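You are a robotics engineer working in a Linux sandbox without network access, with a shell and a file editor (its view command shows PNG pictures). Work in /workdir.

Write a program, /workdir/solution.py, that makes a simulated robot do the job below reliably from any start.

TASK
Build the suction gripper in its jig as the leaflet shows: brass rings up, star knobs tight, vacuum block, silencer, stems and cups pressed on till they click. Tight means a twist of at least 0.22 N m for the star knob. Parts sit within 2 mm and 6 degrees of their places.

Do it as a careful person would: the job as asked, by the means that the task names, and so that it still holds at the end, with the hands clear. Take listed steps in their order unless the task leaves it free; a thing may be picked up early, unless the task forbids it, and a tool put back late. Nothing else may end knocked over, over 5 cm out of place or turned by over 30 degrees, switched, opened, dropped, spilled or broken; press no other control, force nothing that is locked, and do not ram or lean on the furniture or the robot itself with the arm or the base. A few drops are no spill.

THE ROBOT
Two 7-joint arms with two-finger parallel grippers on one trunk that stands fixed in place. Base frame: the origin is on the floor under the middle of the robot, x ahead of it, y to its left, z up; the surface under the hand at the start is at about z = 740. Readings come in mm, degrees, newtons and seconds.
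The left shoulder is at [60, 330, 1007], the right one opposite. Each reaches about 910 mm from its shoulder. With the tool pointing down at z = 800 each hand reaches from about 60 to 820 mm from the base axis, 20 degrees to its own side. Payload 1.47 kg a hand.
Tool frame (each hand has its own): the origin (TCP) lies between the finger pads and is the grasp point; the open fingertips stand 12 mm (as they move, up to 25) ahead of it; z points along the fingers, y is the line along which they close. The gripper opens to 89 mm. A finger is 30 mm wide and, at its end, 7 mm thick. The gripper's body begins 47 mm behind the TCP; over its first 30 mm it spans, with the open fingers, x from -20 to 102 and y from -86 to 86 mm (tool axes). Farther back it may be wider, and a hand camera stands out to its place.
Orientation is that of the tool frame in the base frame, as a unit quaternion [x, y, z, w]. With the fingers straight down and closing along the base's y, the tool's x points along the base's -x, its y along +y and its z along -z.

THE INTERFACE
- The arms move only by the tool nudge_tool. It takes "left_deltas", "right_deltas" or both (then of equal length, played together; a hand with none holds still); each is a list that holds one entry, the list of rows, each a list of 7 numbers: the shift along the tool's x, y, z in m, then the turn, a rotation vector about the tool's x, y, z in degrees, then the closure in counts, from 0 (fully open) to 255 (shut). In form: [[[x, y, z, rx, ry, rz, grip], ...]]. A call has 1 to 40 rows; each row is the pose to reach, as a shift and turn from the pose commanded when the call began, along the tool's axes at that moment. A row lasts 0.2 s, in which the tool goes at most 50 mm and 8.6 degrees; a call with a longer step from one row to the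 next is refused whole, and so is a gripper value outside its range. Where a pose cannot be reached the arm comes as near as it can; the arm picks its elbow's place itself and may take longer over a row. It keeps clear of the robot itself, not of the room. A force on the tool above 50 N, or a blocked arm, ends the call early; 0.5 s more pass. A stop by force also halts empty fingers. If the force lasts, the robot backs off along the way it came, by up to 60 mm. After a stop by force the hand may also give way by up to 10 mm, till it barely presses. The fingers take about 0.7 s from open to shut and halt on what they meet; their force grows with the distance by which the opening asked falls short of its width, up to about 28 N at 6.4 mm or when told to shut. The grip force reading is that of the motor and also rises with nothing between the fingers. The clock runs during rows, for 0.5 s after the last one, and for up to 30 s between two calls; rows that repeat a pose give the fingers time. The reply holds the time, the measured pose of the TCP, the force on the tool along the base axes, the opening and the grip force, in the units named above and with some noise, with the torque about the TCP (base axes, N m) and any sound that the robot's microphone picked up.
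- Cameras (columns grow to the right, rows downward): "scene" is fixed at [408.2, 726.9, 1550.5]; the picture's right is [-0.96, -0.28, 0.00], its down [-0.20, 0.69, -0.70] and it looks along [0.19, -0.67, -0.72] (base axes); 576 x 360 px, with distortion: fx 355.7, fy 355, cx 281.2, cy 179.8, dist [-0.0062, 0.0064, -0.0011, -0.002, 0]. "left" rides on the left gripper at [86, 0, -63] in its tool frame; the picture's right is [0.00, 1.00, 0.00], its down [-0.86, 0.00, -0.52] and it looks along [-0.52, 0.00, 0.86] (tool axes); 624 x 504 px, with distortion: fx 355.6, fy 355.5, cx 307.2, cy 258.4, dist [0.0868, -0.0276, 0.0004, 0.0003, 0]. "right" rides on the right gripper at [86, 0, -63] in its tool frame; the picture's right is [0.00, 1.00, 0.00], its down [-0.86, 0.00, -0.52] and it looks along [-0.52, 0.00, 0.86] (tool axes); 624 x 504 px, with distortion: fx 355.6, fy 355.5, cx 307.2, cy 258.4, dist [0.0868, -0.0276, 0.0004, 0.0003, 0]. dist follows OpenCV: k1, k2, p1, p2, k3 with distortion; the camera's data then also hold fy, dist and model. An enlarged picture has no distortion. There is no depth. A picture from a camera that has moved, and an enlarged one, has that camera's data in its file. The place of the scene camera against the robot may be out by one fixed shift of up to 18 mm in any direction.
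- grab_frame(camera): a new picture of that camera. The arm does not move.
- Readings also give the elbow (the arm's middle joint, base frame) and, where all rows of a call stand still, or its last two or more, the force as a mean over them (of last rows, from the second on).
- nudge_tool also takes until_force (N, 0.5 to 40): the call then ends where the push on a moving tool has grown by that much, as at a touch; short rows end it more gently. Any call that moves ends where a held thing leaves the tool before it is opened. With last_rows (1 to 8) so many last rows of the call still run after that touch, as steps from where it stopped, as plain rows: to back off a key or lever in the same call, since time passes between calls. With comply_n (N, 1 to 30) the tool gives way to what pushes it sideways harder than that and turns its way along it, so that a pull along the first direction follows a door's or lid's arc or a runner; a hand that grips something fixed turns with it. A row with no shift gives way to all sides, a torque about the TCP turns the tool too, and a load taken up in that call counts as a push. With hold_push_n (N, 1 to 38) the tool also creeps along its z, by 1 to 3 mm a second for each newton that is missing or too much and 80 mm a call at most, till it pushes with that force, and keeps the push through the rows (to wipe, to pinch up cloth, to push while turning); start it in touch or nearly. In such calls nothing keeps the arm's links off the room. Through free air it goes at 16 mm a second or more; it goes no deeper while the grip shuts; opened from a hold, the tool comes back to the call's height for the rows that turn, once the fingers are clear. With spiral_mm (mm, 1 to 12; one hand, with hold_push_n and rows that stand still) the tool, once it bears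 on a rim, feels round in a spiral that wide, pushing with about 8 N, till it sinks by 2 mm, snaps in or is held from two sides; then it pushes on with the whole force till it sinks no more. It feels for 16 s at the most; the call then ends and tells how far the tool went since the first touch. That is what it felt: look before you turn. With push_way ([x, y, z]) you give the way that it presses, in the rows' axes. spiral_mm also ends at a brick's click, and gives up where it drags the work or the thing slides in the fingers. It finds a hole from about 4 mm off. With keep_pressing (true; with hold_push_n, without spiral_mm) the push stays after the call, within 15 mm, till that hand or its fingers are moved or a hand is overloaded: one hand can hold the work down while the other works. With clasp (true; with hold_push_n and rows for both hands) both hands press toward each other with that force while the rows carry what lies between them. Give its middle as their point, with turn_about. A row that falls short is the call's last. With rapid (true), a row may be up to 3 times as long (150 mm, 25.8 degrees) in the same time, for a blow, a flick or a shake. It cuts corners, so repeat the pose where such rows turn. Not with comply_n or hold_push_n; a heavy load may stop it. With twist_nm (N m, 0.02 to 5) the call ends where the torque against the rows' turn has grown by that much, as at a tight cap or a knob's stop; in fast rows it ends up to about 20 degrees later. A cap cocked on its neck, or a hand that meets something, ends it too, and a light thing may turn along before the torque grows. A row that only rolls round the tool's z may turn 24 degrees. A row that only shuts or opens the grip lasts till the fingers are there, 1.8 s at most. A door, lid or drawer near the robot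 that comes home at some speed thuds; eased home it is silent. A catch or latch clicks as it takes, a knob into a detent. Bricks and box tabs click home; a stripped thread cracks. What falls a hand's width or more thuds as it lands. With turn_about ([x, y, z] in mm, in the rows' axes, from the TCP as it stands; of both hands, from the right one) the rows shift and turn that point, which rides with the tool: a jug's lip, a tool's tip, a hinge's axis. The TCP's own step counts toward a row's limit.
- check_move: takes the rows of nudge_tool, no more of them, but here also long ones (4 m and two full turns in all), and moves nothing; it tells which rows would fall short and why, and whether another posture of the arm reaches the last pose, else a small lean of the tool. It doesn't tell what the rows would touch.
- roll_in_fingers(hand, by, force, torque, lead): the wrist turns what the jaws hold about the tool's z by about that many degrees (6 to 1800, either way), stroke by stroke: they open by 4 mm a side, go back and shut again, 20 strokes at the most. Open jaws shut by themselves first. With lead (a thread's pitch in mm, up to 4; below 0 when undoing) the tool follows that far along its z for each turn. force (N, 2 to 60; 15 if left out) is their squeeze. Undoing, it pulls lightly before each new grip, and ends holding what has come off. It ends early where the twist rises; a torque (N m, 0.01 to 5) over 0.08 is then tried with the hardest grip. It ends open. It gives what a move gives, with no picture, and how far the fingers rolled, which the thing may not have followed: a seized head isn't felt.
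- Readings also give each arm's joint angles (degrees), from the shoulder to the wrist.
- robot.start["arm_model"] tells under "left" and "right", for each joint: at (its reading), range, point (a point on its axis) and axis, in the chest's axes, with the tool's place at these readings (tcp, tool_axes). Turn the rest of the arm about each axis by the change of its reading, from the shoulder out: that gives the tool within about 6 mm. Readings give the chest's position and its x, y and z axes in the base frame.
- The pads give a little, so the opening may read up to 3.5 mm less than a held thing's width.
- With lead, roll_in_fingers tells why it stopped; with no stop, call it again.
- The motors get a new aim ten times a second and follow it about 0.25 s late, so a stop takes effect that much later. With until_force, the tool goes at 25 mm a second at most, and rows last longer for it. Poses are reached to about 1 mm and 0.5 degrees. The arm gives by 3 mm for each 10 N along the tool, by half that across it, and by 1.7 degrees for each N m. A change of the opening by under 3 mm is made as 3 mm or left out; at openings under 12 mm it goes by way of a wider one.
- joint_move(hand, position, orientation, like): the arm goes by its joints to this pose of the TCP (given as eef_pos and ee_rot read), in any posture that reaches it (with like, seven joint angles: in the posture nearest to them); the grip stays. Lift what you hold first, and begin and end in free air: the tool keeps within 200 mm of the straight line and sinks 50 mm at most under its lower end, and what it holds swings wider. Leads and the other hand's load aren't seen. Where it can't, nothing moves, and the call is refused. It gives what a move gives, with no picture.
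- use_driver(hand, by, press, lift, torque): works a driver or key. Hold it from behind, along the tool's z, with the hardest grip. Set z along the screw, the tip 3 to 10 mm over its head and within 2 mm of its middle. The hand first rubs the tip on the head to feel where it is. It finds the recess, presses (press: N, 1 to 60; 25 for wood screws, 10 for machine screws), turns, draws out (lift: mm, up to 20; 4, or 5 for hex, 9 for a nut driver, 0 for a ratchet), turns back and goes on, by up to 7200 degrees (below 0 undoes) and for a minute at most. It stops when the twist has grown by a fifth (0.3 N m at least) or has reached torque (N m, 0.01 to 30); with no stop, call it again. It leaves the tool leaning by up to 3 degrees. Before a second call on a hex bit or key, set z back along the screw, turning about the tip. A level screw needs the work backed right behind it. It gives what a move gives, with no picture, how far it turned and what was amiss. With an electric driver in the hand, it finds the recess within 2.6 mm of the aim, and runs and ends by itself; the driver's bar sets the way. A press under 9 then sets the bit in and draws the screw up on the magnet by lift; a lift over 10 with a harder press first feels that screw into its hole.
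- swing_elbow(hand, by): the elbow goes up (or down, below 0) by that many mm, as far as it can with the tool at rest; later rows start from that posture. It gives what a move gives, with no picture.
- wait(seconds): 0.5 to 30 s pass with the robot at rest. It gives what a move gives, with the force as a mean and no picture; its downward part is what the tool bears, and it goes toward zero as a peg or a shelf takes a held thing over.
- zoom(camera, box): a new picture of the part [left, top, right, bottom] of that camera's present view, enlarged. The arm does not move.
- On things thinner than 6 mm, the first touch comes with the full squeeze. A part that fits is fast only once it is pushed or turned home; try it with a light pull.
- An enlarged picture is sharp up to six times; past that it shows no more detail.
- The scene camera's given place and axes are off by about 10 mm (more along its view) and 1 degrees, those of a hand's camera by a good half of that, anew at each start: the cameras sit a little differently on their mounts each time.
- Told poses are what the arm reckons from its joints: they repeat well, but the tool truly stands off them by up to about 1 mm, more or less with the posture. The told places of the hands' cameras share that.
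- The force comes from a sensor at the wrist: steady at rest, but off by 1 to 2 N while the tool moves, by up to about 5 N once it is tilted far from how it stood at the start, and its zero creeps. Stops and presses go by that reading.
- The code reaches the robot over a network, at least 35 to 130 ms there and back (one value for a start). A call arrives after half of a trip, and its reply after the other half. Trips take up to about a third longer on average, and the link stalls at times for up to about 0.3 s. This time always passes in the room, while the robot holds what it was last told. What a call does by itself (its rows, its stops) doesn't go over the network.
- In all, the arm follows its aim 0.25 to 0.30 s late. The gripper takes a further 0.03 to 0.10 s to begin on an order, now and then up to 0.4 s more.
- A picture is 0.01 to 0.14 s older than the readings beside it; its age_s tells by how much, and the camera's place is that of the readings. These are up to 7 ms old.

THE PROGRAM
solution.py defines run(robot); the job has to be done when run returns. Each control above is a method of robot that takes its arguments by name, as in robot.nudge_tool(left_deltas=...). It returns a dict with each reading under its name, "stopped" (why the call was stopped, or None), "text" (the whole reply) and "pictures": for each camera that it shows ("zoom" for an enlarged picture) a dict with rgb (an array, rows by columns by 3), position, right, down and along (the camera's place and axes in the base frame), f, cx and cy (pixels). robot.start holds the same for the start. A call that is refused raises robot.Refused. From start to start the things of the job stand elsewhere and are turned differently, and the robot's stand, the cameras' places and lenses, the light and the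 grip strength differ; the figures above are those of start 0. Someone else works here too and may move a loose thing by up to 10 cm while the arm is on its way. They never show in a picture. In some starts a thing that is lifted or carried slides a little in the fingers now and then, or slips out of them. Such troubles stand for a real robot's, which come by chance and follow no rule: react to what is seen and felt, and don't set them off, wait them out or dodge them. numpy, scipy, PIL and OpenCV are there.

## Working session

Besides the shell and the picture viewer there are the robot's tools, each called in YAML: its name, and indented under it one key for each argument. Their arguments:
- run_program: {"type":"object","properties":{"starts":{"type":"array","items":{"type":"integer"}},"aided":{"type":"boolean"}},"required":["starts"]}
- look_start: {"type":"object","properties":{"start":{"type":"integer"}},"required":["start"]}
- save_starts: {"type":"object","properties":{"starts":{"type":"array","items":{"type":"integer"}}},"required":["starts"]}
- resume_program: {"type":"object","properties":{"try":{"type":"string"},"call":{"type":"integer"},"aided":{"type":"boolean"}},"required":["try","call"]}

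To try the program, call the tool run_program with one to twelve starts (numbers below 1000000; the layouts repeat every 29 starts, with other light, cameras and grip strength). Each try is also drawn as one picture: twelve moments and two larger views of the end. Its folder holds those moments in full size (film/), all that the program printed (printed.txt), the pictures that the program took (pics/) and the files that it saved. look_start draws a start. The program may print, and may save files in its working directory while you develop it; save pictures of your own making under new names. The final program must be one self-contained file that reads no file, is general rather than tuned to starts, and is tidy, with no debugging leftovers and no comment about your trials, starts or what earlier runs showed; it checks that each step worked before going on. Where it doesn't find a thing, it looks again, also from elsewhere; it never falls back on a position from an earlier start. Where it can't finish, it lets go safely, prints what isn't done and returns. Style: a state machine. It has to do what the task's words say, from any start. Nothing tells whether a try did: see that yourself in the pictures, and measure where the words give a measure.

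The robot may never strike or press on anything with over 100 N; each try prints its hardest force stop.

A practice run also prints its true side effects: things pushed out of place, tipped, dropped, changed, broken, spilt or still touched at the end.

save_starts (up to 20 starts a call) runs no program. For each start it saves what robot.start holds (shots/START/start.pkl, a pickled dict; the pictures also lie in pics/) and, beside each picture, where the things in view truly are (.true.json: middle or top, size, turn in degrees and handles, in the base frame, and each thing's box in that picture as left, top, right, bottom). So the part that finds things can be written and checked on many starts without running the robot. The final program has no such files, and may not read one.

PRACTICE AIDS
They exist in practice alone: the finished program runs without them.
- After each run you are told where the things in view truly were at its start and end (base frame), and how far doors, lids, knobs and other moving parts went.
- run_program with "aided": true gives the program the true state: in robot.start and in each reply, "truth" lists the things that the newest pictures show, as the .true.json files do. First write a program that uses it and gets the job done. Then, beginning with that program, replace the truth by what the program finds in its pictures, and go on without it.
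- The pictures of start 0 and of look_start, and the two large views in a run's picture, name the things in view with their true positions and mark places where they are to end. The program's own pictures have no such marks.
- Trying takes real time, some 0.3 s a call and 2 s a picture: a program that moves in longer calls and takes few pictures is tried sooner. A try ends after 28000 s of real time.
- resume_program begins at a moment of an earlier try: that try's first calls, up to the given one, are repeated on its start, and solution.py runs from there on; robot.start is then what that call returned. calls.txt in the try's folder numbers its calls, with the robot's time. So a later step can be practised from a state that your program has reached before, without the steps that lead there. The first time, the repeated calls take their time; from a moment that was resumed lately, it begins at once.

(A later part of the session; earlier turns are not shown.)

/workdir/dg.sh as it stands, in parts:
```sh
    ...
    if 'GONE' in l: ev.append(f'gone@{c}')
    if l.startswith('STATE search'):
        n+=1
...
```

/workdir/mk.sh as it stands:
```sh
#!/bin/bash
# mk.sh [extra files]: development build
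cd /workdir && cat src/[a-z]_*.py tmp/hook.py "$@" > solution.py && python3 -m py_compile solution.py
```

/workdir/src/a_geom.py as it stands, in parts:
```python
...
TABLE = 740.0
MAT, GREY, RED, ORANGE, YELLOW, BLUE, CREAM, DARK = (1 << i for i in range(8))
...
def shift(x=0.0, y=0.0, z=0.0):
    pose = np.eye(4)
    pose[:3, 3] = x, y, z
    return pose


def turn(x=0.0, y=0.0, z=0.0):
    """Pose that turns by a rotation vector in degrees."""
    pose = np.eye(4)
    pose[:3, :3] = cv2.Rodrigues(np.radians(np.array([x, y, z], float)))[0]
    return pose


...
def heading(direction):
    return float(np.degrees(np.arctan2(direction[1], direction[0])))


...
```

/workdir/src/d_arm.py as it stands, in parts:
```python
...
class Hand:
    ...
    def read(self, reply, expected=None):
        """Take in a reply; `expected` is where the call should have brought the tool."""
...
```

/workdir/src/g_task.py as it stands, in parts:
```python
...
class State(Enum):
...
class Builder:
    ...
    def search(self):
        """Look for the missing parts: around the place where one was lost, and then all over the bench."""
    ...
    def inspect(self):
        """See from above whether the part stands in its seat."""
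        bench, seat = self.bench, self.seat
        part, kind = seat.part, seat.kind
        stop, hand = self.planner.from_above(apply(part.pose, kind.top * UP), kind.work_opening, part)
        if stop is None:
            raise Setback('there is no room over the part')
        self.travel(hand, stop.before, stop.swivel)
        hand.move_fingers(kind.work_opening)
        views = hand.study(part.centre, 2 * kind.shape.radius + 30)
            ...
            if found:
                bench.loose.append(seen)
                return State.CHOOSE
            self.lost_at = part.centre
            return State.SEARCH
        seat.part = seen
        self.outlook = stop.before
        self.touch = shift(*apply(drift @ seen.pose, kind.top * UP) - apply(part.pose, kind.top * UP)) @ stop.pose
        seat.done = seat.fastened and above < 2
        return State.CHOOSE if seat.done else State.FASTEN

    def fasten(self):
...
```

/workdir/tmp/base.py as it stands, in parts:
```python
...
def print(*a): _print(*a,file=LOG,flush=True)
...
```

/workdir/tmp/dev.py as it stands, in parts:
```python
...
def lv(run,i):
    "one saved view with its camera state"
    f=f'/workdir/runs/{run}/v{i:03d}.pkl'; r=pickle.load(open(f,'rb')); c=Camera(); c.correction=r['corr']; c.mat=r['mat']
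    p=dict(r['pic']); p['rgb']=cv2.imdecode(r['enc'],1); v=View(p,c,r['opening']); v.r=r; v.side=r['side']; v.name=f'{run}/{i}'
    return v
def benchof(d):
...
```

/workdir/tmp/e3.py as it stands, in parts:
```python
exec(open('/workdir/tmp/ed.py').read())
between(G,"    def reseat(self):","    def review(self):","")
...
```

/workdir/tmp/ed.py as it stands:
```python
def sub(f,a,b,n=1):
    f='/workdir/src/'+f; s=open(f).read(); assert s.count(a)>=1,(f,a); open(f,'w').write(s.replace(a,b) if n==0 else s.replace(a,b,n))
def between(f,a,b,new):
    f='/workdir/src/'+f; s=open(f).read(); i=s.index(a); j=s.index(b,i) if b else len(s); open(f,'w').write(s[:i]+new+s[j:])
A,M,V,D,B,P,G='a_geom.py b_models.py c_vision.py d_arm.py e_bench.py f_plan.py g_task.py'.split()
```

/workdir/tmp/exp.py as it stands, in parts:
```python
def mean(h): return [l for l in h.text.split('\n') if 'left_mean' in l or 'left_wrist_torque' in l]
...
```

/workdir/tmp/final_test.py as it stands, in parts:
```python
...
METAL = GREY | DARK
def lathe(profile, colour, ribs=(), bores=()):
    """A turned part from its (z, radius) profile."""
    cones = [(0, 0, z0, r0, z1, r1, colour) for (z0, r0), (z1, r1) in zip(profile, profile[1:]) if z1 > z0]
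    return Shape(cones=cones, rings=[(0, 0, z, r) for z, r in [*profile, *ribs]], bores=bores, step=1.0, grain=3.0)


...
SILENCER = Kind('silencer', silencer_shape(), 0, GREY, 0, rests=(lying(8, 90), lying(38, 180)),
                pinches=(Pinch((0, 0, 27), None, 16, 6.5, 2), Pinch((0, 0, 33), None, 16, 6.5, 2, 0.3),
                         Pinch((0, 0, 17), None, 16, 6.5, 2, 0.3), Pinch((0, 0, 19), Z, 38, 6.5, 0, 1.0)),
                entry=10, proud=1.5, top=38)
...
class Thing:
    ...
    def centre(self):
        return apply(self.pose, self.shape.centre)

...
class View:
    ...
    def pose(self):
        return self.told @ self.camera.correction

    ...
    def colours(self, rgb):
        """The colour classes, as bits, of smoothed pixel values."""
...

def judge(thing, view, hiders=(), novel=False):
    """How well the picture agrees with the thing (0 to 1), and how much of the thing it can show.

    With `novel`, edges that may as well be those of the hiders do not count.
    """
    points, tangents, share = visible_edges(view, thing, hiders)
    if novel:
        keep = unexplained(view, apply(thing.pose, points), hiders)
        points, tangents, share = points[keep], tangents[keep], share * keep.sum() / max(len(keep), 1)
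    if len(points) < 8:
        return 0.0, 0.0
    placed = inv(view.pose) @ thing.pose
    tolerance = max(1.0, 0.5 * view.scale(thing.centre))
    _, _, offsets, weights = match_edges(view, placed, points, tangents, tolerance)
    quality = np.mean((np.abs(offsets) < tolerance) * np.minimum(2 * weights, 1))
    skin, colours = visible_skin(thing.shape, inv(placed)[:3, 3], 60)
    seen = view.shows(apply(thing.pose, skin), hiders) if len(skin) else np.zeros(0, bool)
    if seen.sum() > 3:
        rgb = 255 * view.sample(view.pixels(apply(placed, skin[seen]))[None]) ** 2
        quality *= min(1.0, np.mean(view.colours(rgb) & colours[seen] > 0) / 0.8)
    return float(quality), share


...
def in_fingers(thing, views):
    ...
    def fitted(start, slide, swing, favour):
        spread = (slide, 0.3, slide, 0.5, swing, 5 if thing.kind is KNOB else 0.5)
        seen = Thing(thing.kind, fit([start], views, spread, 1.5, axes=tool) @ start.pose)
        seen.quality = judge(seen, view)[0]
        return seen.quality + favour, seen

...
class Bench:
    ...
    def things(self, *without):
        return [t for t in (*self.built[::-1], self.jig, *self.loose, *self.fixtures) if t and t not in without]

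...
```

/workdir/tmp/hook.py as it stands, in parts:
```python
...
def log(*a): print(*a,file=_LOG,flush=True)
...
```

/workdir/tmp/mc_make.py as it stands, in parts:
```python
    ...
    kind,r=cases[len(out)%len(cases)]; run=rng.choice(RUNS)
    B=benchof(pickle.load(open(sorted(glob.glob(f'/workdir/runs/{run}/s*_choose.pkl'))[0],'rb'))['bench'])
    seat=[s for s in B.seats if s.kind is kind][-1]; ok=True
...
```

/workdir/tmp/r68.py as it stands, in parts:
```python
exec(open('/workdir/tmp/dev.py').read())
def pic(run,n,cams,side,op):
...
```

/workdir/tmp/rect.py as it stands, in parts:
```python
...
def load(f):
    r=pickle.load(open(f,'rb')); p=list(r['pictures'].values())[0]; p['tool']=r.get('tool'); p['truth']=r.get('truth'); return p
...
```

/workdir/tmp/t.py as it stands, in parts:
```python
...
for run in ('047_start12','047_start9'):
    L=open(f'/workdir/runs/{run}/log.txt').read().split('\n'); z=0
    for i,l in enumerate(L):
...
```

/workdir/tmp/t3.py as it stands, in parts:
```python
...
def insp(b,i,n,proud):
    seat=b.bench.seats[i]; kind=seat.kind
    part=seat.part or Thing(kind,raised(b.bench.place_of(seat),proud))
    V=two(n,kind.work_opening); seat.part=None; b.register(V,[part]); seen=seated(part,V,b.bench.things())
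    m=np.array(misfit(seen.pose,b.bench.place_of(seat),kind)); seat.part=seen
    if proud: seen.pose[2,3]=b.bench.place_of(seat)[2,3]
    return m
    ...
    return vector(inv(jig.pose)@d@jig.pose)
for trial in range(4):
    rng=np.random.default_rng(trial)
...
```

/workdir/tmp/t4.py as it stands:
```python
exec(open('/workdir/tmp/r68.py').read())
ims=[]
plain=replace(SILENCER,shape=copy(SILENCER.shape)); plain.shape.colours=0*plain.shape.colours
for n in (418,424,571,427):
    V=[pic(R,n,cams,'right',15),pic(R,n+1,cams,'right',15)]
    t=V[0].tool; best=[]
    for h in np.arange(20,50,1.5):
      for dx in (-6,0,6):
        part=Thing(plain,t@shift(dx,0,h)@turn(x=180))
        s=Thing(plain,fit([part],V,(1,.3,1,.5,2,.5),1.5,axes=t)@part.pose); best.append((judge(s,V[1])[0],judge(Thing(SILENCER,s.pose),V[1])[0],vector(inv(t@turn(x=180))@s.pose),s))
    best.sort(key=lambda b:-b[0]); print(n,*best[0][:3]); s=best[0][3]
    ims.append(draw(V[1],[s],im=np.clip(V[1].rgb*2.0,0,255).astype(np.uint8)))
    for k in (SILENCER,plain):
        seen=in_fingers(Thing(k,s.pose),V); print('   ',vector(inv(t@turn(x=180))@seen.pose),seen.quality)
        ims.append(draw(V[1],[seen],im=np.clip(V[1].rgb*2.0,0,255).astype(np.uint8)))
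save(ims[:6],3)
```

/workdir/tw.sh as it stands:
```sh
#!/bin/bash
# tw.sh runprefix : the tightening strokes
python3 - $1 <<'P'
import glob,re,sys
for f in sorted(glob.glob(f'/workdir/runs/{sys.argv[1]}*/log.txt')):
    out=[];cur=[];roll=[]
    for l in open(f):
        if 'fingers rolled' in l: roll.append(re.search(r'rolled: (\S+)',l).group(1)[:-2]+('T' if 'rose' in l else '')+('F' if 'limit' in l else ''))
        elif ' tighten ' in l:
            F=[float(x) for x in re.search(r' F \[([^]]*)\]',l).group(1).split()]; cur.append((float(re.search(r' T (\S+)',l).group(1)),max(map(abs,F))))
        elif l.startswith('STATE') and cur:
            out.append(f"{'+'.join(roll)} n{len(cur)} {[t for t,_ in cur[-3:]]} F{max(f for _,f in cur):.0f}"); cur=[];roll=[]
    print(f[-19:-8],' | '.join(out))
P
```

View /workdir/tmp/m.png

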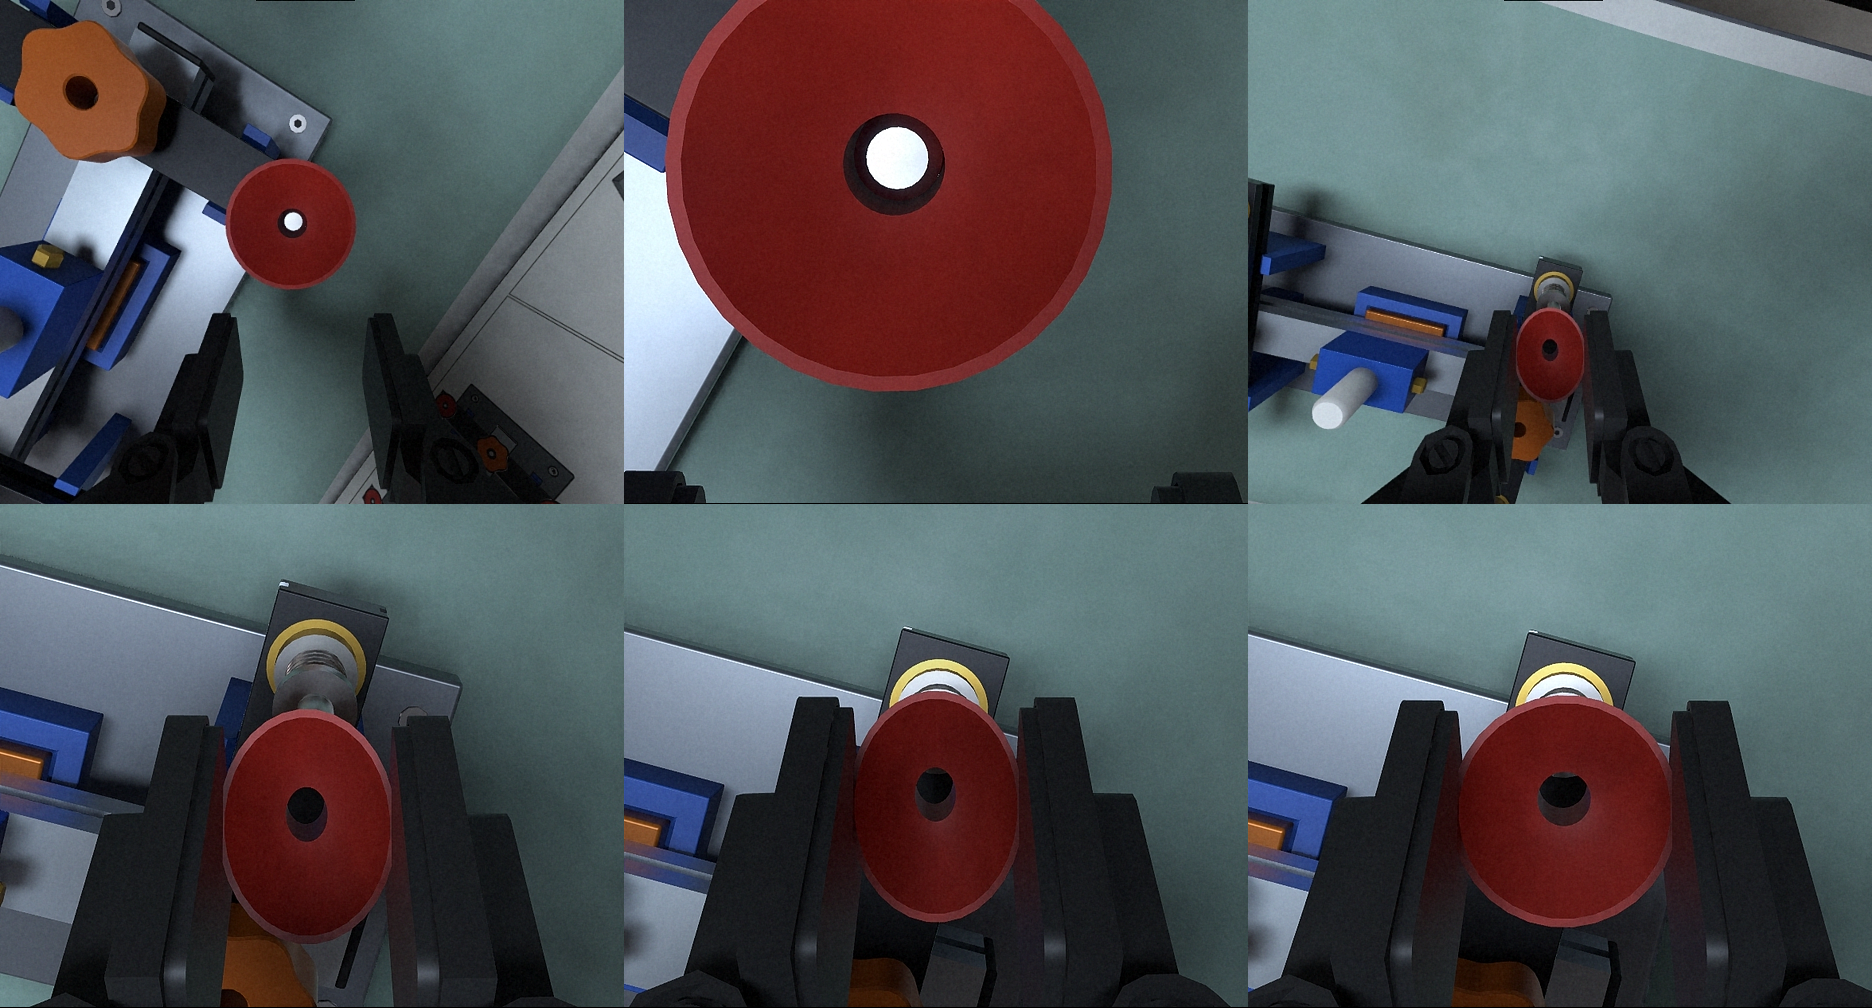

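```bash
cd /workdir && sed -n 305,372p src/c_vision.py; sed -n 60,100p tmp/dev.py
```

```text
def spots(view, level, mask, height):
    """Where the rays of the marked pixels meet the level plane at that height."""
    rays = level.rays(*np.nonzero(mask)) @ view.pose[:3, :3].T
    rays = rays[rays[:, 2] < -0.45 * np.linalg.norm(rays, axis=1)]
    return view.eye + rays * ((height - view.eye[2]) / rays[:, 2:])


def key_spots(view, kind, height, pitch):
    """Grid points at which the picture has the colour and the corners to hold the middle of such a thing."""
    distance = (view.eye[2] - height) / max(-view.pose[2, 2], 0.5)
    level = view.level(distance, 1.2)
    reach = 2 * round(kind.key_reach * level.focal[0] / distance) + 1
    mask = cv2.dilate((level.colours & kind.key > 0).astype(np.uint8), np.ones((reach, reach))) > 0
    if kind.key & METAL:
        mask &= level.corners
    points = spots(view, level, mask & level.valid, height)
    cells = np.unique(np.rint(points[:, :2] / pitch), axis=0)
    return np.c_[cells * pitch, np.full(len(cells), height)]


def resting(rest, shape, support):
    """The pose of a resting thing whose middle is over the origin."""
    pose = shift(z=support) @ rest
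    pose[:2, 3] -= apply(pose, shape.centre)[:2]
    return pose


def guesses(view, kind, rest, support, allowed, limit):
    """The most likely places in one picture, as (evidence, pose)."""
    start = resting(rest, kind.shape, support)
    grain = max(1.2, kind.shape.radius / 50)
    points = key_spots(view, kind, apply(start, kind.shape.centre)[2], 1.7 * grain)
    points = points[allowed(view, points)] * [1, 1, 0]
    period = kind.period if abs(rest[2, 2]) > 0.999 else 360
    yaws = np.linspace(0, period, max(1, int(period * kind.shape.radius / (230 * grain))), endpoint=False)
    evidence = np.zeros((len(yaws), len(points)))
    tiles = np.unique(np.floor(points / (70 * grain)), axis=0, return_inverse=True)[1].ravel()
    for tile in (tiles == number for number in np.unique(tiles)):
        middle = points[tile].mean(0)
        for row, yaw in zip(evidence, yaws):
            row[tile] = sweep(view, kind.shape, shift(*middle) @ turn(z=yaw) @ start, points[tile] - middle, grain)
    found, best = [], evidence.max(0)
    while len(found) < limit and len(best) and best.max() > 0.05:
        i = best.argmax()
        found.append((best[i], shift(*points[i]) @ turn(z=yaws[evidence[:, i].argmax()]) @ start))
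        best[np.linalg.norm(points - points[i], axis=1) < 0.6 * kind.shape.radius] = 0
    return found


def rib_guesses(view, kind, rest, support, allowed, limit):
    """The places at which one picture shows the ribs of a lying stem, as (evidence, pose)."""
    pitch, spacing, height = 0.6, 3.0, support + 14
    level = view.level(400, 6.0)
    points = spots(view, level, level.valid, height)
    points = points[np.linalg.norm(points - view.eye, axis=1) < 0.95 * view.focal[0]]
    if len(points) < 10:
        return []
    x, y = np.meshgrid(*(np.arange(low, high, pitch) for low, high in zip(points.min(0)[:2], points.max(0)[:2])))
    plane = np.stack([x, y, height + 0 * x], -1)
    source = view.pixels(apply(inv(view.pose), plane))
    flat = view.sample(source).mean(2)
    fine = (flat - cv2.GaussianBlur(flat, (0, 0), 2.0)) * view.inside(source)
    u, v = np.meshgrid(*[pitch * np.arange(-20, 21)] * 2)
    yaws, evidence = np.arange(0, 180, 10), []
    for yaw in np.radians(yaws):
        along, across = u * np.cos(yaw) + v * np.sin(yaw), v * np.cos(yaw) - u * np.sin(yaw)
        window = np.exp(-0.5 * ((along / 6) ** 2 + (across / 2.5) ** 2))
    if not os.path.exists(f):
        anyw=lambda P:(P[:,0]>200)&(P[:,0]<1000)&(abs(P[:,1])<700)
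        jig=max((t for v in V[:2] for t in search(JIG,UPRIGHT,[v],[],anyw,tries=2)),key=lambda t:t.quality); out={}
        for side,vs in (('right',V[2:7]),('left',V[15:20])):
            j=calibrate(cams[side],vs,jig); out[side]=(cams[side].correction,j.pose)
        pickle.dump(out,open(f,'wb'))
    c=pickle.load(open(f,'rb'))
    for k in c: cams[k].correction=c[k][0]
    return cams,V,Thing(JIG,c['right'][1])
KINDS={k.name:k for k in (JIG,RACK,BIN,LEAFLET,*PARTS)}
def lv(run,i):
    "one saved view with its camera state"
    f=f'/workdir/runs/{run}/v{i:03d}.pkl'; r=pickle.load(open(f,'rb')); c=Camera(); c.correction=r['corr']; c.mat=r['mat']
    p=dict(r['pic']); p['rgb']=cv2.imdecode(r['enc'],1); v=View(p,c,r['opening']); v.r=r; v.side=r['side']; v.name=f'{run}/{i}'
    return v
def benchof(d):
    B=Bench(); B.mat=d['mat']
    for n,p,q in d['things']:
        t=Thing(KINDS[n],p.copy(),q)
        if t.kind is JIG: B.jig=t
        elif t.kind in PARTS: B.loose.append(t)
        else: B.fixtures.append(t)
    for s,(p,f,dn) in zip(B.seats,d['seats']):
        s.part=None if p is None else Thing(s.kind,p.copy()); s.fastened,s.done=f,dn
    return B
def heldof(v):
    h=v.r['held']
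    return [] if not h else [Thing(KINDS[h[0]],v.tool@h[1])]
def crop(v,things,target,size,out=620,dots=True):
    "magnified crop round a point, with the things' edges"
    c=v.pixels(apply(inv(v.pose),target)); d=np.linalg.norm(v.eye-target); h=size/2*v.focal[0]/d; sc=out/(2*h)
    M=np.array([[sc,0,out/2-sc*c[0]],[0,sc,out/2-sc*c[1]]])
    im=cv2.warpAffine(v.rgb,M,(out,out),flags=cv2.INTER_CUBIC); im=(255*(im/255.)**0.7).astype(np.uint8)
    for t in things if dots else []:
        P,Tn,_=visible_edges(v,t,[o for o in things if o is not t])
        for a,b in v.pixels(apply(inv(v.pose)@t.pose,P))@M[:,:2].T+M[:,2]:
            cv2.circle(im,(int(round(a)),int(round(b))),1,(0,255,0),-1)
    return im
```

```bash
cd /workdir && cat > tmp/t5.py <<'E'
exec(open('/workdir/tmp/dev.py').read())
metal=replace(SILENCER,shape=lathe([(0, 2.5), (1.5, 4), (10, 4), (10, 8), (36.4, 8), (38, 6.4)], METAL))
runs=[os.path.basename(d) for d in sorted(glob.glob('/workdir/runs/053*')+glob.glob('/workdir/runs/04[89]*'))][int(sys.argv[1])::2]
for run in runs:
    f=sorted(glob.glob(f'/workdir/runs/{run}/s*_choose.pkl'))[0]; st=pickle.load(open(f,'rb')); B=benchof(st['bench'])
    n=0; V=[]
    L=open(f'/workdir/runs/{run}/log.txt').read().split('STATE search')[0]; N=L.count('      view')
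    for i in [*range(N-22,N-13),*range(N-9,N)]:
        v=lv(run,i); v.camera.correction,v.camera.mat=st['cams'][v.side][:2]; V.append(v)
    true=next(t for t in B.loose if t.kind is SILENCER); known=B.things(true); out=[]
    for k in (SILENCER,metal):
        F=search(k,k.rests[0],V,known,B.holds,TABLE,5)
        out.append('true %.2f false %.2f'%(max([t.quality for t in F if np.linalg.norm(t.centre-true.centre)<8],default=0),max([t.quality for t in F if np.linalg.norm(t.centre-true.centre)>=8],default=0)))
    print(run,*out,sep=' | ',flush=True)
E
(python3 tmp/t5.py 0 > tmp/o0.txt 2>&1 &  python3 tmp/t5.py 1 > tmp/o1.txt 2>&1; wait); cat tmp/o0.txt tmp/o1.txt | sort
```

```text
048_start44 | true 0.75 false 0.58 | true 0.75 false 0.61
048_start45 | true 0.63 false 0.49 | true 0.63 false 0.52
048_start46 | true 0.79 false 0.53 | true 0.79 false 0.53
048_start47 | true 0.59 false 0.59 | true 0.59 false 0.62
048_start48 | true 0.75 false 0.49 | true 0.75 false 0.56
048_start49 | true 0.62 false 0.35 | true 0.63 false 0.35
048_start50 | true 0.85 false 0.57 | true 0.85 false 0.56
049_start51 | true 0.80 false 0.54 | true 0.81 false 0.54
049_start52 | true 0.78 false 0.41 | true 0.78 false 0.40
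049_start53 | true 0.69 false 0.52 | true 0.69 false 0.52
049_start54 | true 0.77 false 0.49 | true 0.77 false 0.49
049_start55 | true 0.81 false 0.54 | true 0.81 false 0.52
049_start56 | true 0.73 false 0.39 | true 0.73 false 0.32
049_start57 | true 0.76 false 0.27 | true 0.76 false 0.27
053_start58 | true 0.71 false 0.58 | true 0.71 false 0.58
053_start59 | true 0.76 false 0.43 | true 0.76 false 0.43
053_start60 | true 0.80 false 0.43 | true 0.80 false 0.43
053_start61 | true 0.83 false 0.73 | true 0.83 false 0.73
053_start62 | true 0.71 false 0.43 | true 0.71 false 0.51
053_start63 | true 0.72 false 0.46 | true 0.72 false 0.48
053_start64 | true 0.77 false 0.37 | true 0.77 false 0.20
```

```bash
cd /workdir && cat > tmp/e.py <<'E'
exec(open('/workdir/tmp/ed.py').read())
sub(V,"def judge(thing, view, hiders=(), novel=False):","def judge(thing, view, hiders=(), novel=False, shaded=False):")
sub(V,"    With `novel`, edges that may as well be those of the hiders do not count.\n","    With `novel`, edges that may as well be those of the hiders do not count; with `shaded`, grey may look dark.\n")
sub(V,"        quality *= min(1.0, np.mean(view.colours(rgb) & colours[seen] > 0) / 0.8)","        wanted = np.where(colours[seen] == GREY, METAL if shaded else GREY, colours[seen])\n        quality *= min(1.0, np.mean(view.colours(rgb) & wanted > 0) / 0.8)")
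sub(V,"        seen.quality = judge(seen, view)[0]\n        return seen.quality + favour, seen","        seen.quality = judge(seen, view, shaded=True)[0]\n        return seen.quality + favour, seen")
sub(G,"""        seat.done = seat.fastened and above < 2
        return State.CHOOSE if seat.done else State.FASTEN
""","""        if not seat.fastened or above >= 2:
            return State.FASTEN
        seat.done = True
        seen.pose = shift(*seen.centre[:2], place[2, 3]) @ turn(z=heading(seen.pose[:, 0]))
        return State.CHOOSE
""")
sub(G,'''        """See from above whether the part stands in its seat."""''','''        """See from above whether the part stands in its seat; one that is home there stands level from then on."""''')
E
python3 tmp/e.py && sed -i 's/    if proud: seen.pose\[2,3\]=b.bench.place_of(seat)\[2,3\]/&\n    else: seen.pose=shift(*seen.centre[:2],b.bench.place_of(seat)[2,3])@turn(z=heading(seen.pose[:,0]))/; s/range(4):/range(1):/' tmp/t3.py && python3 tmp/t3.py; python3 tmp/t4.py; grep -n "seat.done" src/*.py
```

```text
beam [0.12 0.   0.   0.27]
 arm [0.2  0.   0.   0.05]
 arm [0.09 0.   0.   0.03]
 knob [ 0.24 -0.    0.    0.  ]
 knob [0.83 0.   0.   0.  ]
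 block [0.51 1.   0.   0.12] [ 0.17 -0.82  1.65  0.44] [-0.43  0.09  0.    0.    0.   -0.42] [-0.93  0.13  0.    0.    0.    0.44]
  drift [ 0.85  0.09  0.12 -0.07  0.15 -0.21] [-1.05  0.42  0.    0.   -0.    0.77]
  drift [ 0.59  0.36  0.23  0.    0.15 -0.04] [-0.69  0.43  0.   -0.   -0.    0.64]
  drift [ 0.64  0.23  0.3  -0.    0.12 -0.05] [-0.48  0.51  0.   -0.   -0.    0.64]
 sil [0.24 1.5  0.   0.  ] [-0.66  0.43  0.   -0.   -0.    0.64] [-0.47  0.29  0.   -0.   -0.    0.  ]
418 0.7842703461647034 0.42014482830251965 [ -0.4   -0.49 -45.09  -0.76   0.08   0.  ]
    [ -0.3   -0.57 -44.95  -0.93   0.15   0.  ] 0.7838965058326721
    [ -0.3   -0.57 -44.95  -0.93   0.15   0.  ] 0.7838965058326721
424 0.7408232092857361 0.3968695764030729 [  0.06  -0.33 -44.72  -0.68   0.38   0.  ]
    [ -0.02  -0.4  -44.84  -0.81   0.3    0.  ] 0.7324899435043335
    [ -0.02  -0.4  -44.84  -0.81   0.3    0.  ] 0.7324899435043335
571 0.7607987523078918 0.6339989602565764 [  1.74  -0.16 -42.98  -0.05   1.27   0.  ]
    [  1.39  -0.18 -43.43   0.01   0.98   0.  ] 0.7454341053962708
    [  1.39  -0.18 -43.43   0.01   0.98   0.  ] 0.7454341053962708
427 0.8202343583106995 0.8202343583106995 [  0.22  -0.38 -44.2   -0.62   0.85   0.  ]
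    [  0.06  -0.46 -44.43  -0.73   0.65   0.  ] 0.8201130032539368
    [  0.06  -0.46 -44.43  -0.73   0.65   0.  ] 0.8201130032539368
src/e_bench.py:120:            if seat.done and seat.kind in kinds and not seat.doubted:
src/e_bench.py:123:                    seat.done, seat.doubted = False, True
src/g_task.py:198:        self.seat = seat = next((seat for seat in bench.seats if not seat.done), None)
src/g_task.py:391:        seat.done = True
src/g_task.py:490:        undone = [seat.kind.name for seat in self.bench.seats if not seat.done]
```

```bash
cd /workdir && awk 'length>120' src/*.py; ./mk.sh && cp -r src old/src_056 && df -h /workdir | tail -1
```

```text
/dev/vda        252G   16G   67G  19% /
```

run_program:
  starts: [71,72,73,74,75,76,77]

```text
start 71: the program ran to its end; ended at 1179 s after 653 calls; force stops 0; side effects: none; picture: runs/056_start71/film.png
truly, at the start (base frame, mm): main beam middle [427.0, 249.0, 769.0], turned -73.0 degrees; cross arm middle [657.0, 410.0, 746.0], turned -160.0 degrees; cross arm middle [675.0, 287.0, 746.0], turned -96.0 degrees; cup stem middle [699.0, 3.0, 749.0], turned -175.0 degrees; suction cup middle [461.0, 49.0, 751.0], turned 175.0 degrees; cup stem middle [587.0, -181.0, 749.0], turned 134.0 degrees; suction cup middle [526.0, -246.0, 751.0], turned -77.0 degrees; star knob middle [719.0, 143.0, 751.0], turned -78.0 degrees; cup stem middle [413.0, -148.0, 749.0], turned -133.0 degrees; suction cup middle [407.0, -13.0, 751.0], turned 137.0 degrees; cup stem middle [702.0, -127.0, 749.0], turned 111.0 degrees; suction cup middle [709.0, -406.0, 751.0], turned -38.0 degrees; star knob middle [573.0, 493.0, 751.0], turned 114.0 degrees; vacuum block middle [500.0, -352.0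, 752.0], turned 100.0 degrees; silencer middle [369.0, -413.0, 748.0], turned 92.0 degrees
truly, at the end (base frame, mm): main beam middle [570.0, 0.0, 783.0], turned 90.0 degrees; cross arm middle [570.0, 85.0, 796.0], turned -90.0 degrees; cross arm middle [570.0, -85.0, 796.0], turned -90.0 degrees; cup stem middle [640.0, 85.0, 815.0], turned 75.0 degrees; suction cup middle [640.0, 85.0, 842.0], turned 176.0 degrees; cup stem middle [500.0, 85.0, 815.0], turned 116.0 degrees; suction cup middle [640.0, -85.0, 842.0], turned -76.0 degrees; star knob middle [570.0, -85.0, 813.0], turned -106.0 degrees; cup stem middle [640.0, -85.0, 815.0], turned -117.0 degrees; suction cup middle [500.0, -85.0, 842.0], turned 136.0 degrees; cup stem middle [500.0, -85.0, 815.0], turned 180.0 degrees; suction cup middle [500.0, 85.0, 842.0], turned -38.0 degrees; star knob middle [570.0, 85.0, 813.0], turned 75.0 degrees; vacuum block middle [570.0, 0.0, 802.0], turned -90.0 degrees; silencer middle [570.0, 0.0, 823.0], turned 166.0 degrees
The suction gripper is built.

start 72: the program ran to its end; ended at 1192 s after 643 calls; force stops 0; side effects: none; picture: runs/056_start72/film.png
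truly, at the start (base frame, mm): main beam middle [364.0, 346.0, 769.0], turned -111.0 degrees; cross arm middle [334.0, 32.0, 746.0], turned -161.0 degrees; cross arm middle [669.0, 277.0, 746.0], turned 15.0 degrees; cup stem middle [353.0, -372.0, 749.0], turned -160.0 degrees; suction cup middle [420.0, 58.0, 751.0], turned -9.0 degrees; cup stem middle [691.0, -176.0, 749.0], turned -74.0 degrees; suction cup middle [700.0, -111.0, 751.0], turned 135.0 degrees; star knob middle [523.0, 277.0, 751.0], turned 169.0 degrees; cup stem middle [646.0, -42.0, 749.0], turned 150.0 degrees; suction cup middle [628.0, -177.0, 751.0], turned -73.0 degrees; cup stem middle [633.0, -405.0, 749.0], turned -50.0 degrees; suction cup middle [435.0, -347.0, 751.0], turned -175.0 degrees; star knob middle [679.0, 437.0, 751.0], turned 45.0 degrees; vacuum block middle [369.0, -124.0, 752.0], turned -113.0 degrees; silencer middle [645.0, -252.0, 748.0], turned -125.0 degrees
truly, at the end (base frame, mm): main beam middle [520.0, 0.0, 783.0], turned 90.0 degrees; cross arm middle [520.0, -85.0, 796.0], turned 90.0 degrees; cross arm middle [520.0, 85.0, 796.0], turned 89.0 degrees; cup stem middle [450.0, 86.0, 815.0], turned 135.0 degrees; suction cup middle [590.0, 84.0, 842.0], turned -10.0 degrees; cup stem middle [590.0, -85.0, 815.0], turned -90.0 degrees; suction cup middle [450.0, -85.0, 842.0], turned 149.0 degrees; star knob middle [520.0, -85.0, 813.0], turned 135.0 degrees; cup stem middle [590.0, 84.0, 815.0], turned 63.0 degrees; suction cup middle [590.0, -85.0, 842.0], turned -77.0 degrees; cup stem middle [450.0, -85.0, 815.0], turned 135.0 degrees; suction cup middle [450.0, 86.0, 842.0], turned -175.0 degrees; star knob middle [521.0, 85.0, 813.0], turned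 17.0 degrees; vacuum block middle [520.0, 0.0, 802.0], turned 90.0 degrees; silencer middle [520.0, 0.0, 823.0], turned 165.0 degrees
The suction gripper is built.

start 73: the program ran to its end; ended at 1245 s after 686 calls; force stops 0; side effects: none; picture: runs/056_start73/film.png
truly, at the start (base frame, mm): main beam middle [357.0, 196.0, 769.0], turned 97.0 degrees; cross arm middle [637.0, 105.0, 746.0], turned 171.0 degrees; cross arm middle [499.0, 190.0, 746.0], turned 96.0 degrees; suction cup middle [477.0, 85.0, 751.0], turned 12.0 degrees; cup stem middle [469.0, -344.0, 749.0], turned 72.0 degrees; suction cup middle [668.0, -391.0, 751.0], turned -79.0 degrees; star knob middle [553.0, 102.0, 751.0], turned 156.0 degrees; cup stem middle [629.0, -147.0, 749.0], turned -35.0 degrees; suction cup middle [673.0, -452.0, 751.0], turned 173.0 degrees; suction cup middle [563.0, -501.0, 751.0], turned 87.0 degrees; star knob middle [497.0, 334.0, 751.0], turned 83.0 degrees; vacuum block middle [366.0, -148.0, 752.0], turned 92.0 degrees; silencer middle [416.0, -527.0, 748.0], turned -147.0 degrees; gripper leaflet middle [796.0, -102.0, 873.0], turned -88.0 degrees
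truly, at the end (base frame, mm): main beam middle [520.0, -100.0, 783.0], turned 90.0 degrees; cross arm middle [519.0, -185.0, 796.0], turned -90.0 degrees; cross arm middle [521.0, -15.0, 796.0], turned 90.0 degrees; cup stem middle [591.0, -15.0, 815.0], turned 63.0 degrees; suction cup middle [591.0, -15.0, 842.0], turned 12.0 degrees; cup stem middle [449.0, -184.0, 815.0], turned 120.0 degrees; suction cup middle [589.0, -185.0, 842.0], turned -79.0 degrees; star knob middle [520.0, -185.0, 813.0], turned 132.0 degrees; cup stem middle [451.0, -14.0, 815.0], turned -103.0 degrees; suction cup middle [451.0, -14.0, 842.0], turned 175.0 degrees; cup stem middle [589.0, -185.0, 815.0], turned -79.0 degrees; suction cup middle [449.0, -184.0, 842.0], turned 86.0 degrees; star knob middle [521.0, -15.0, 813.0], turned 73.0 degrees; vacuum block middle [520.0, -100.0, 802.0], turned 89.0 degrees; silencer middle [520.0, -100.0, 823.0], turned 165.0 degrees
The suction gripper is built.

start 74: the program ran to its end; ended at 1279 s after 696 calls; force stops 1, the hardest at 50 N; side effects: none; picture: runs/056_start74/film.png
truly, at the start (base frame, mm): main beam middle [403.0, 225.0, 769.0], turned -89.0 degrees; cross arm middle [495.0, 272.0, 746.0], turned 12.0 degrees; cross arm middle [330.0, 112.0, 746.0], turned -177.0 degrees; cup stem middle [325.0, -335.0, 749.0], turned 163.0 degrees; suction cup middle [410.0, -53.0, 751.0], turned 130.0 degrees; cup stem middle [577.0, -261.0, 749.0], turned 45.0 degrees; suction cup middle [372.0, -211.0, 751.0], turned 14.0 degrees; star knob middle [513.0, 101.0, 751.0], turned 35.0 degrees; cup stem middle [459.0, -291.0, 749.0], turned -150.0 degrees; suction cup middle [318.0, -409.0,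 751.0], turned 97.0 degrees; cup stem middle [605.0, -116.0, 749.0], turned 97.0 degrees; suction cup middle [313.0, -265.0, 751.0], turned -166.0 degrees; star knob middle [575.0, 198.0, 751.0], turned 17.0 degrees; vacuum block middle [417.0, 54.0, 752.0], turned -78.0 degrees; silencer middle [438.0, -364.0, 748.0], turned 157.0 degrees; gripper leaflet middle [769.0, -201.0, 873.0], turned -78.0 degrees
truly, at the end (base frame, mm): main beam middle [520.0, -100.0, 783.0], turned 90.0 degrees; cross arm middle [520.0, -15.0, 796.0], turned -90.0 degrees; cross arm middle [519.0, -185.0, 796.0], turned 90.0 degrees; cup stem middle [450.0, -15.0, 815.0], turned -80.0 degrees; suction cup middle [590.0, -15.0, 842.0], turned 130.0 degrees; cup stem middle [449.0, -185.0, 815.0], turned -102.0 degrees; suction cup middle [589.0, -185.0, 842.0], turned 13.0 degrees; star knob middle [520.0, -185.0, 813.0], turned 15.0 degrees; cup stem middle [590.0, -15.0, 815.0], turned -64.0 degrees; suction cup middle [450.0, -15.0, 842.0], turned 74.0 degrees; cup stem middle [589.0, -185.0, 815.0], turned -123.0 degrees; suction cup middle [449.0, -185.0, 842.0], turned -167.0 degrees; star knob middle [521.0, -15.0, 813.0], turned -45.0 degrees; vacuum block middle [520.0, -100.0, 802.0], turned -90.0 degrees; silencer middle [520.0, -100.0, 823.0], turned 166.0 degrees
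The suction gripper is built.

start 75: the program ran to its end; ended at 1388 s after 765 calls; force stops 0; side effects: none; picture: runs/056_start75/film.png
truly, at the start (base frame, mm): main beam middle [309.0, 269.0, 769.0], turned -102.0 degrees; cross arm middle [497.0, 151.0, 746.0], turned -95.0 degrees; cross arm middle [442.0, 348.0, 746.0], turned 27.0 degrees; cup stem middle [594.0, -105.0, 749.0], turned 175.0 degrees; suction cup middle [375.0, -145.0, 751.0], turned -43.0 degrees; cup stem middle [595.0, 20.0, 749.0], turned 14.0 degrees; suction cup middle [627.0, -209.0, 751.0], turned -64.0 degrees; star knob middle [637.0, 213.0, 751.0], turned -2.0 degrees; cup stem middle [398.0, -295.0, 749.0], turned 58.0 degrees; suction cup middle [407.0, -236.0, 751.0], turned 106.0 degrees; cup stem middle [584.0, -28.0, 749.0], turned 93.0 degrees; suction cup middle [568.0, -245.0, 751.0], turned 170.0 degrees; star knob middle [619.0, 396.0, 751.0], turned 169.0 degrees; vacuum block middle [277.0, -220.0, 752.0], turned -68.0 degrees; silencer middle [469.0, -208.0, 748.0], turned 39.0 degrees; gripper leaflet middle [766.0, -169.0, 873.0], turned -88.0 degrees
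truly, at the end (base frame, mm): main beam middle [470.0, -50.0, 783.0], turned -91.0 degrees; cross arm middle [470.0, -135.0, 796.0], turned -90.0 degrees; cross arm middle [471.0, 35.0, 796.0], turned -90.0 degrees; cup stem middle [541.0, 35.0, 815.0], turned 59.0 degrees; suction cup middle [401.0, 34.0, 842.0], turned -42.0 degrees; cup stem middle [401.0, 34.0, 815.0], turned -84.0 degrees; suction cup middle [541.0, 35.0, 842.0], turned -64.0 degrees; star knob middle [469.0, -135.0, 813.0], turned -46.0 degrees; cup stem middle [400.0, -135.0, 815.0], turned 120.0 degrees; suction cup middle [400.0, -135.0, 842.0], turned 106.0 degrees; cup stem middle [540.0, -135.0, 815.0], turned -74.0 degrees; suction cup middle [540.0, -135.0, 842.0], turned 169.0 degrees; star knob middle [471.0, 35.0, 813.0], turned 137.0 degrees; vacuum block middle [470.0, -50.0, 802.0], turned 90.0 degrees; silencer middle [470.0, -50.0, 823.0], turned -166.0 degrees
The suction gripper is built.

start 76: the program ran to its end; ended at 3726 s after 1201 calls; force stops 0; side effects: none; picture: runs/056_start76/film.png
truly, at the start (base frame, mm): main beam middle [617.0, 461.0, 769.0], turned -31.0 degrees; cross arm middle [645.0, 183.0, 746.0], turned -112.0 degrees; cross arm middle [473.0, 264.0, 746.0], turned -29.0 degrees; cup stem middle [576.0, -217.0, 749.0], turned -108.0 degrees; suction cup middle [380.0, 36.0, 751.0], turned -88.0 degrees; cup stem middle [495.0, -337.0, 749.0], turned 46.0 degrees; suction cup middle [435.0, -382.0, 751.0], turned -69.0 degrees; star knob middle [647.0, 322.0, 751.0], turned 171.0 degrees; cup stem middle [453.0, 101.0, 749.0], turned -161.0 degrees; suction cup middle [461.0, -157.0, 751.0], turned 17.0 degrees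; cup stem middle [693.0, -383.0, 749.0], turned -26.0 degrees; suction cup middle [384.0, -151.0, 751.0], turned 90.0 degrees; star knob middle [693.0, 49.0, 751.0], turned 92.0 degrees; vacuum block middle [434.0, -49.0, 752.0], turned 71.0 degrees; silencer middle [654.0, -294.0, 748.0], turned 65.0 degrees
truly, at the end (base frame, mm): main beam middle [570.0, 0.0, 783.0], turned 90.0 degrees; cross arm middle [570.0, -85.0, 796.0], turned -90.0 degrees; cross arm middle [485.0, 256.0, 752.0], turned -34.0 degrees; cup stem middle [576.0, -217.0, 749.0], turned -108.0 degrees; suction cup middle [380.0, 36.0, 751.0], turned -88.0 degrees; cup stem middle [495.0, -337.0, 749.0], turned 46.0 degrees; suction cup middle [435.0, -382.0, 751.0], turned -69.0 degrees; star knob middle [647.0, 322.0, 751.0], turned 171.0 degrees; cup stem middle [398.0, 130.0, 749.0], turned -54.0 degrees; cup stem middle [693.0, -383.0, 749.0], turned -26.0 degrees; star knob middle [693.0, 49.0, 751.0], turned 92.0 degrees; silencer middle [654.0, -294.0, 748.0], turned 65.0 degrees
Not done: cross arm, star knob, star knob, vacuum block, silencer, cup stem, cup stem, cup stem, cup stem, suction cup, suction cup, suction cup, suction cup

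start 77: the program ran to its end; ended at 1239 s after 680 calls; force stops 0; side effects: none; picture: runs/056_start77/film.png
truly, at the start (base frame, mm): main beam middle [443.0, 154.0, 769.0], turned -94.0 degrees; cross arm middle [646.0, 122.0, 746.0], turned 95.0 degrees; cross arm middle [614.0, 219.0, 746.0], turned -64.0 degrees; cup stem middle [747.0, -379.0, 749.0], turned 46.0 degrees; suction cup middle [437.0, -262.0, 751.0], turned 100.0 degrees; cup stem middle [491.0, -147.0, 751.0], turned -177.0 degrees; suction cup middle [419.0, -15.0, 751.0], turned 170.0 degrees; star knob middle [373.0, 281.0, 751.0], turned -132.0 degrees; cup stem middle [502.0, -285.0, 749.0], turned 166.0 degrees; suction cup middle [708.0, -27.0, 751.0], turned -57.0 degrees; cup stem middle [417.0, -157.0, 749.0], turned -126.0 degrees; suction cup middle [657.0, -219.0, 751.0], turned -8.0 degrees; star knob middle [633.0, 373.0, 751.0], turned 162.0 degrees; vacuum block middle [543.0, -456.0, 752.0], turned -38.0 degrees; silencer middle [456.0, -338.0, 748.0], turned 115.0 degrees
truly, at the end (base frame, mm): main beam middle [570.0, -50.0, 783.0], turned -91.0 degrees; cross arm middle [569.0, -135.0, 796.0], turned -90.0 degrees; cross arm middle [571.0, 35.0, 796.0], turned -91.0 degrees; cup stem middle [499.0, -134.0, 815.0], turned -65.0 degrees; suction cup middle [499.0, -134.0, 842.0], turned 99.0 degrees; cup stem middle [641.0, 35.0, 815.0], turned 40.0 degrees; suction cup middle [501.0, 36.0, 842.0], turned 170.0 degrees; star knob middle [569.0, -135.0, 813.0], turned -165.0 degrees; cup stem middle [501.0, 36.0, 815.0], turned 123.0 degrees; suction cup middle [641.0, 35.0, 842.0], turned -57.0 degrees; cup stem middle [639.0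, -135.0, 815.0], turned -105.0 degrees; suction cup middle [639.0, -135.0, 842.0], turned -9.0 degrees; star knob middle [571.0, 35.0, 813.0], turned 135.0 degrees; vacuum block middle [570.0, -50.0, 802.0], turned -90.0 degrees; silencer middle [570.0, -50.0, 823.0], turned 166.0 degrees
The suction gripper is built.
```

```bash
cd /workdir && ./dg.sh 056; ./tw.sh 056 | cut -c1-200
```

```text
056_start71 finish t=1175.8 call 652 real=1878 cpu=106 rss=385 
   ev T:stem@431
   h 0.3 -0.1 -0.2 -0.2 -0.0 0.6 0.1 -0.3 -0.2 -0.8 -0.2 -0.5 0.3 -0.4 -0.4  | N 25 27 18 24 23 16 22 23 27 17
056_start72 finish t=1188.4 call 642 real=1871 cpu=107 rss=377 
   ev 
   h 0.3 -1.0 -0.5 0.3 1.4 X0.5 0.3 -0.8 -1.1 -0.9 -1.0 -0.5 X0.5 -0.7 X-0.2  | N 20 18 14 18 18 13 s0! 16 22 33 21
056_start73 finish t=1242.0 call 685 real=1952 cpu=121 rss=384 
   ev T:stem@62 T:stem@460
   h -0.1 0.3 0.2 0.7 0.3 X0.1 0.3 -1.1 -0.7 -1.0 -0.4 -0.1 0.2 -0.3 0.3  | N 30 19 22 14 17 25 25 18 19 31
056_start74 finish t=1276.1 call 695 real=2041 cpu=136 rss=381 
   ev T:stem@62 [stem@351 EMPTY] S@361 gone@361 T:stem@411 T:stem@463 FORCE@583
   h -0.4 0.1 0.2 0.3 -0.9 0.7 0.7 -0.2 -0.3 -0.8 -0.4 -0.3 -0.0 -0.8 0.0  | N 29 17 11 20 13 16 24 31 25 24
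056_start75 finish t=1384.0 call 764 real=2298 cpu=184 rss=385 
   ev {main beam: 1} T:stem@87 [block@254 the part does not go into its seat] S@340
   h -0.0 -0.3 -0.1 -0.6 -0.4 XXXXXXXXXXXXXXXXXXXXXXX1.0 X1.6 -1.6 -0.1 -0.5 -0.8 -0.1 -0.9 0.8 1.1  | N 25 s9! 25 13 23 13 16 20 14 17 23
056_start76 finish t=3717.1 call 1200 real=5310 cpu=2450 rss=384 
   ev T:stem@62 [arm@96 DROP] S@106 T:arm@114 T:arm@118 gone@118 S@122 T:arm@126 T:arm@130 T:arm@134 T:arm@138 gone@138 S@142 T:arm@150 T:arm@154 gone@154 S@158 T:arm@166 T:arm@170 T:arm@174 T:arm@178 gone@178 S@182 T:arm@190 T:arm@194 gone@194 S@198 T:arm@206 T:arm@210 gone@210 S@214 T:arm@222 gone@222 S@226 {cross arm: 1} S@287 T:arm@291 T:arm@296 gone@296 S@300 T:arm@304 T:arm@308 gone@308 S@312 T:arm@316 T:arm@320 gone@320 S@324 T:arm@332 T:arm@336 T:arm@340 T:arm@344 gone@344 S@348 T:arm@355 T:arm@359 T:arm@363 T:arm@367 gone@367 S@371 T:arm@378 T:arm@382 gone@382 S@386 T:arm@394 T:arm@398 T:arm@402 T:arm@406 T:arm@410 T:arm@414 T:arm@418 T:arm@422 gone@422 S@426 T:arm@433 T:arm@437 T:arm@441 T:arm@445 gone@445 S@449 T:arm@456 T:arm@460 T:arm@464 T:arm@468 T:arm@472 T:arm@476 gone@476 S@480 T:arm@487 T:arm@491 T:arm@495 T:arm@499 gone@499 S@503 T:arm@510 T:arm@514 gone@514 S@518 T:arm@525
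   h 0.0 0.1  | N 
056_start77 finish t=1235.6 call 679 real=1960 cpu=113 rss=385 
   ev T:stem@62 [arm@76 the fingers met something on their way t] S@85
   h -0.2 -1.1 0.2 0.4 -0.1 -0.3 X-0.1 -0.8 -0.4 -0.9 -0.9 0.1 0.4 -0.6 0.1  | N 24 25 17 24 21 23 25 24 29 19
056_start71 701+701+701 n20 [0.27, 0.3, 0.34] F4 | 701+701+701 n19 [0.26, 0.29, 0.32] F5
056_start72 700+700+700 n19 [0.28, 0.3, 0.34] F4 | 701+701+701 n15 [0.22, 0.28, 0.33] F3
056_start73 700+701+701 n19 [0.3, 0.3, 0.37] F3 | 701+701+701 n22 [0.29, 0.31, 0.34] F3
056_start74 700+701+701 n19 [0.24, 0.3, 0.34] F2 | 701+701+701 n17 [0.22, 0.3, 0.36] F1
056_start75 701+701+701 n18 [0.26, 0.28, 0.4] F1 | 701+701+701 n16 [0.25, 0.29, 0.32] F3
056_start76 
056_start77 701+701+701 n18 [0.27, 0.32, 0.35] F2 | 701+701+701 n17 [0.29, 0.3, 0.36] F5
```

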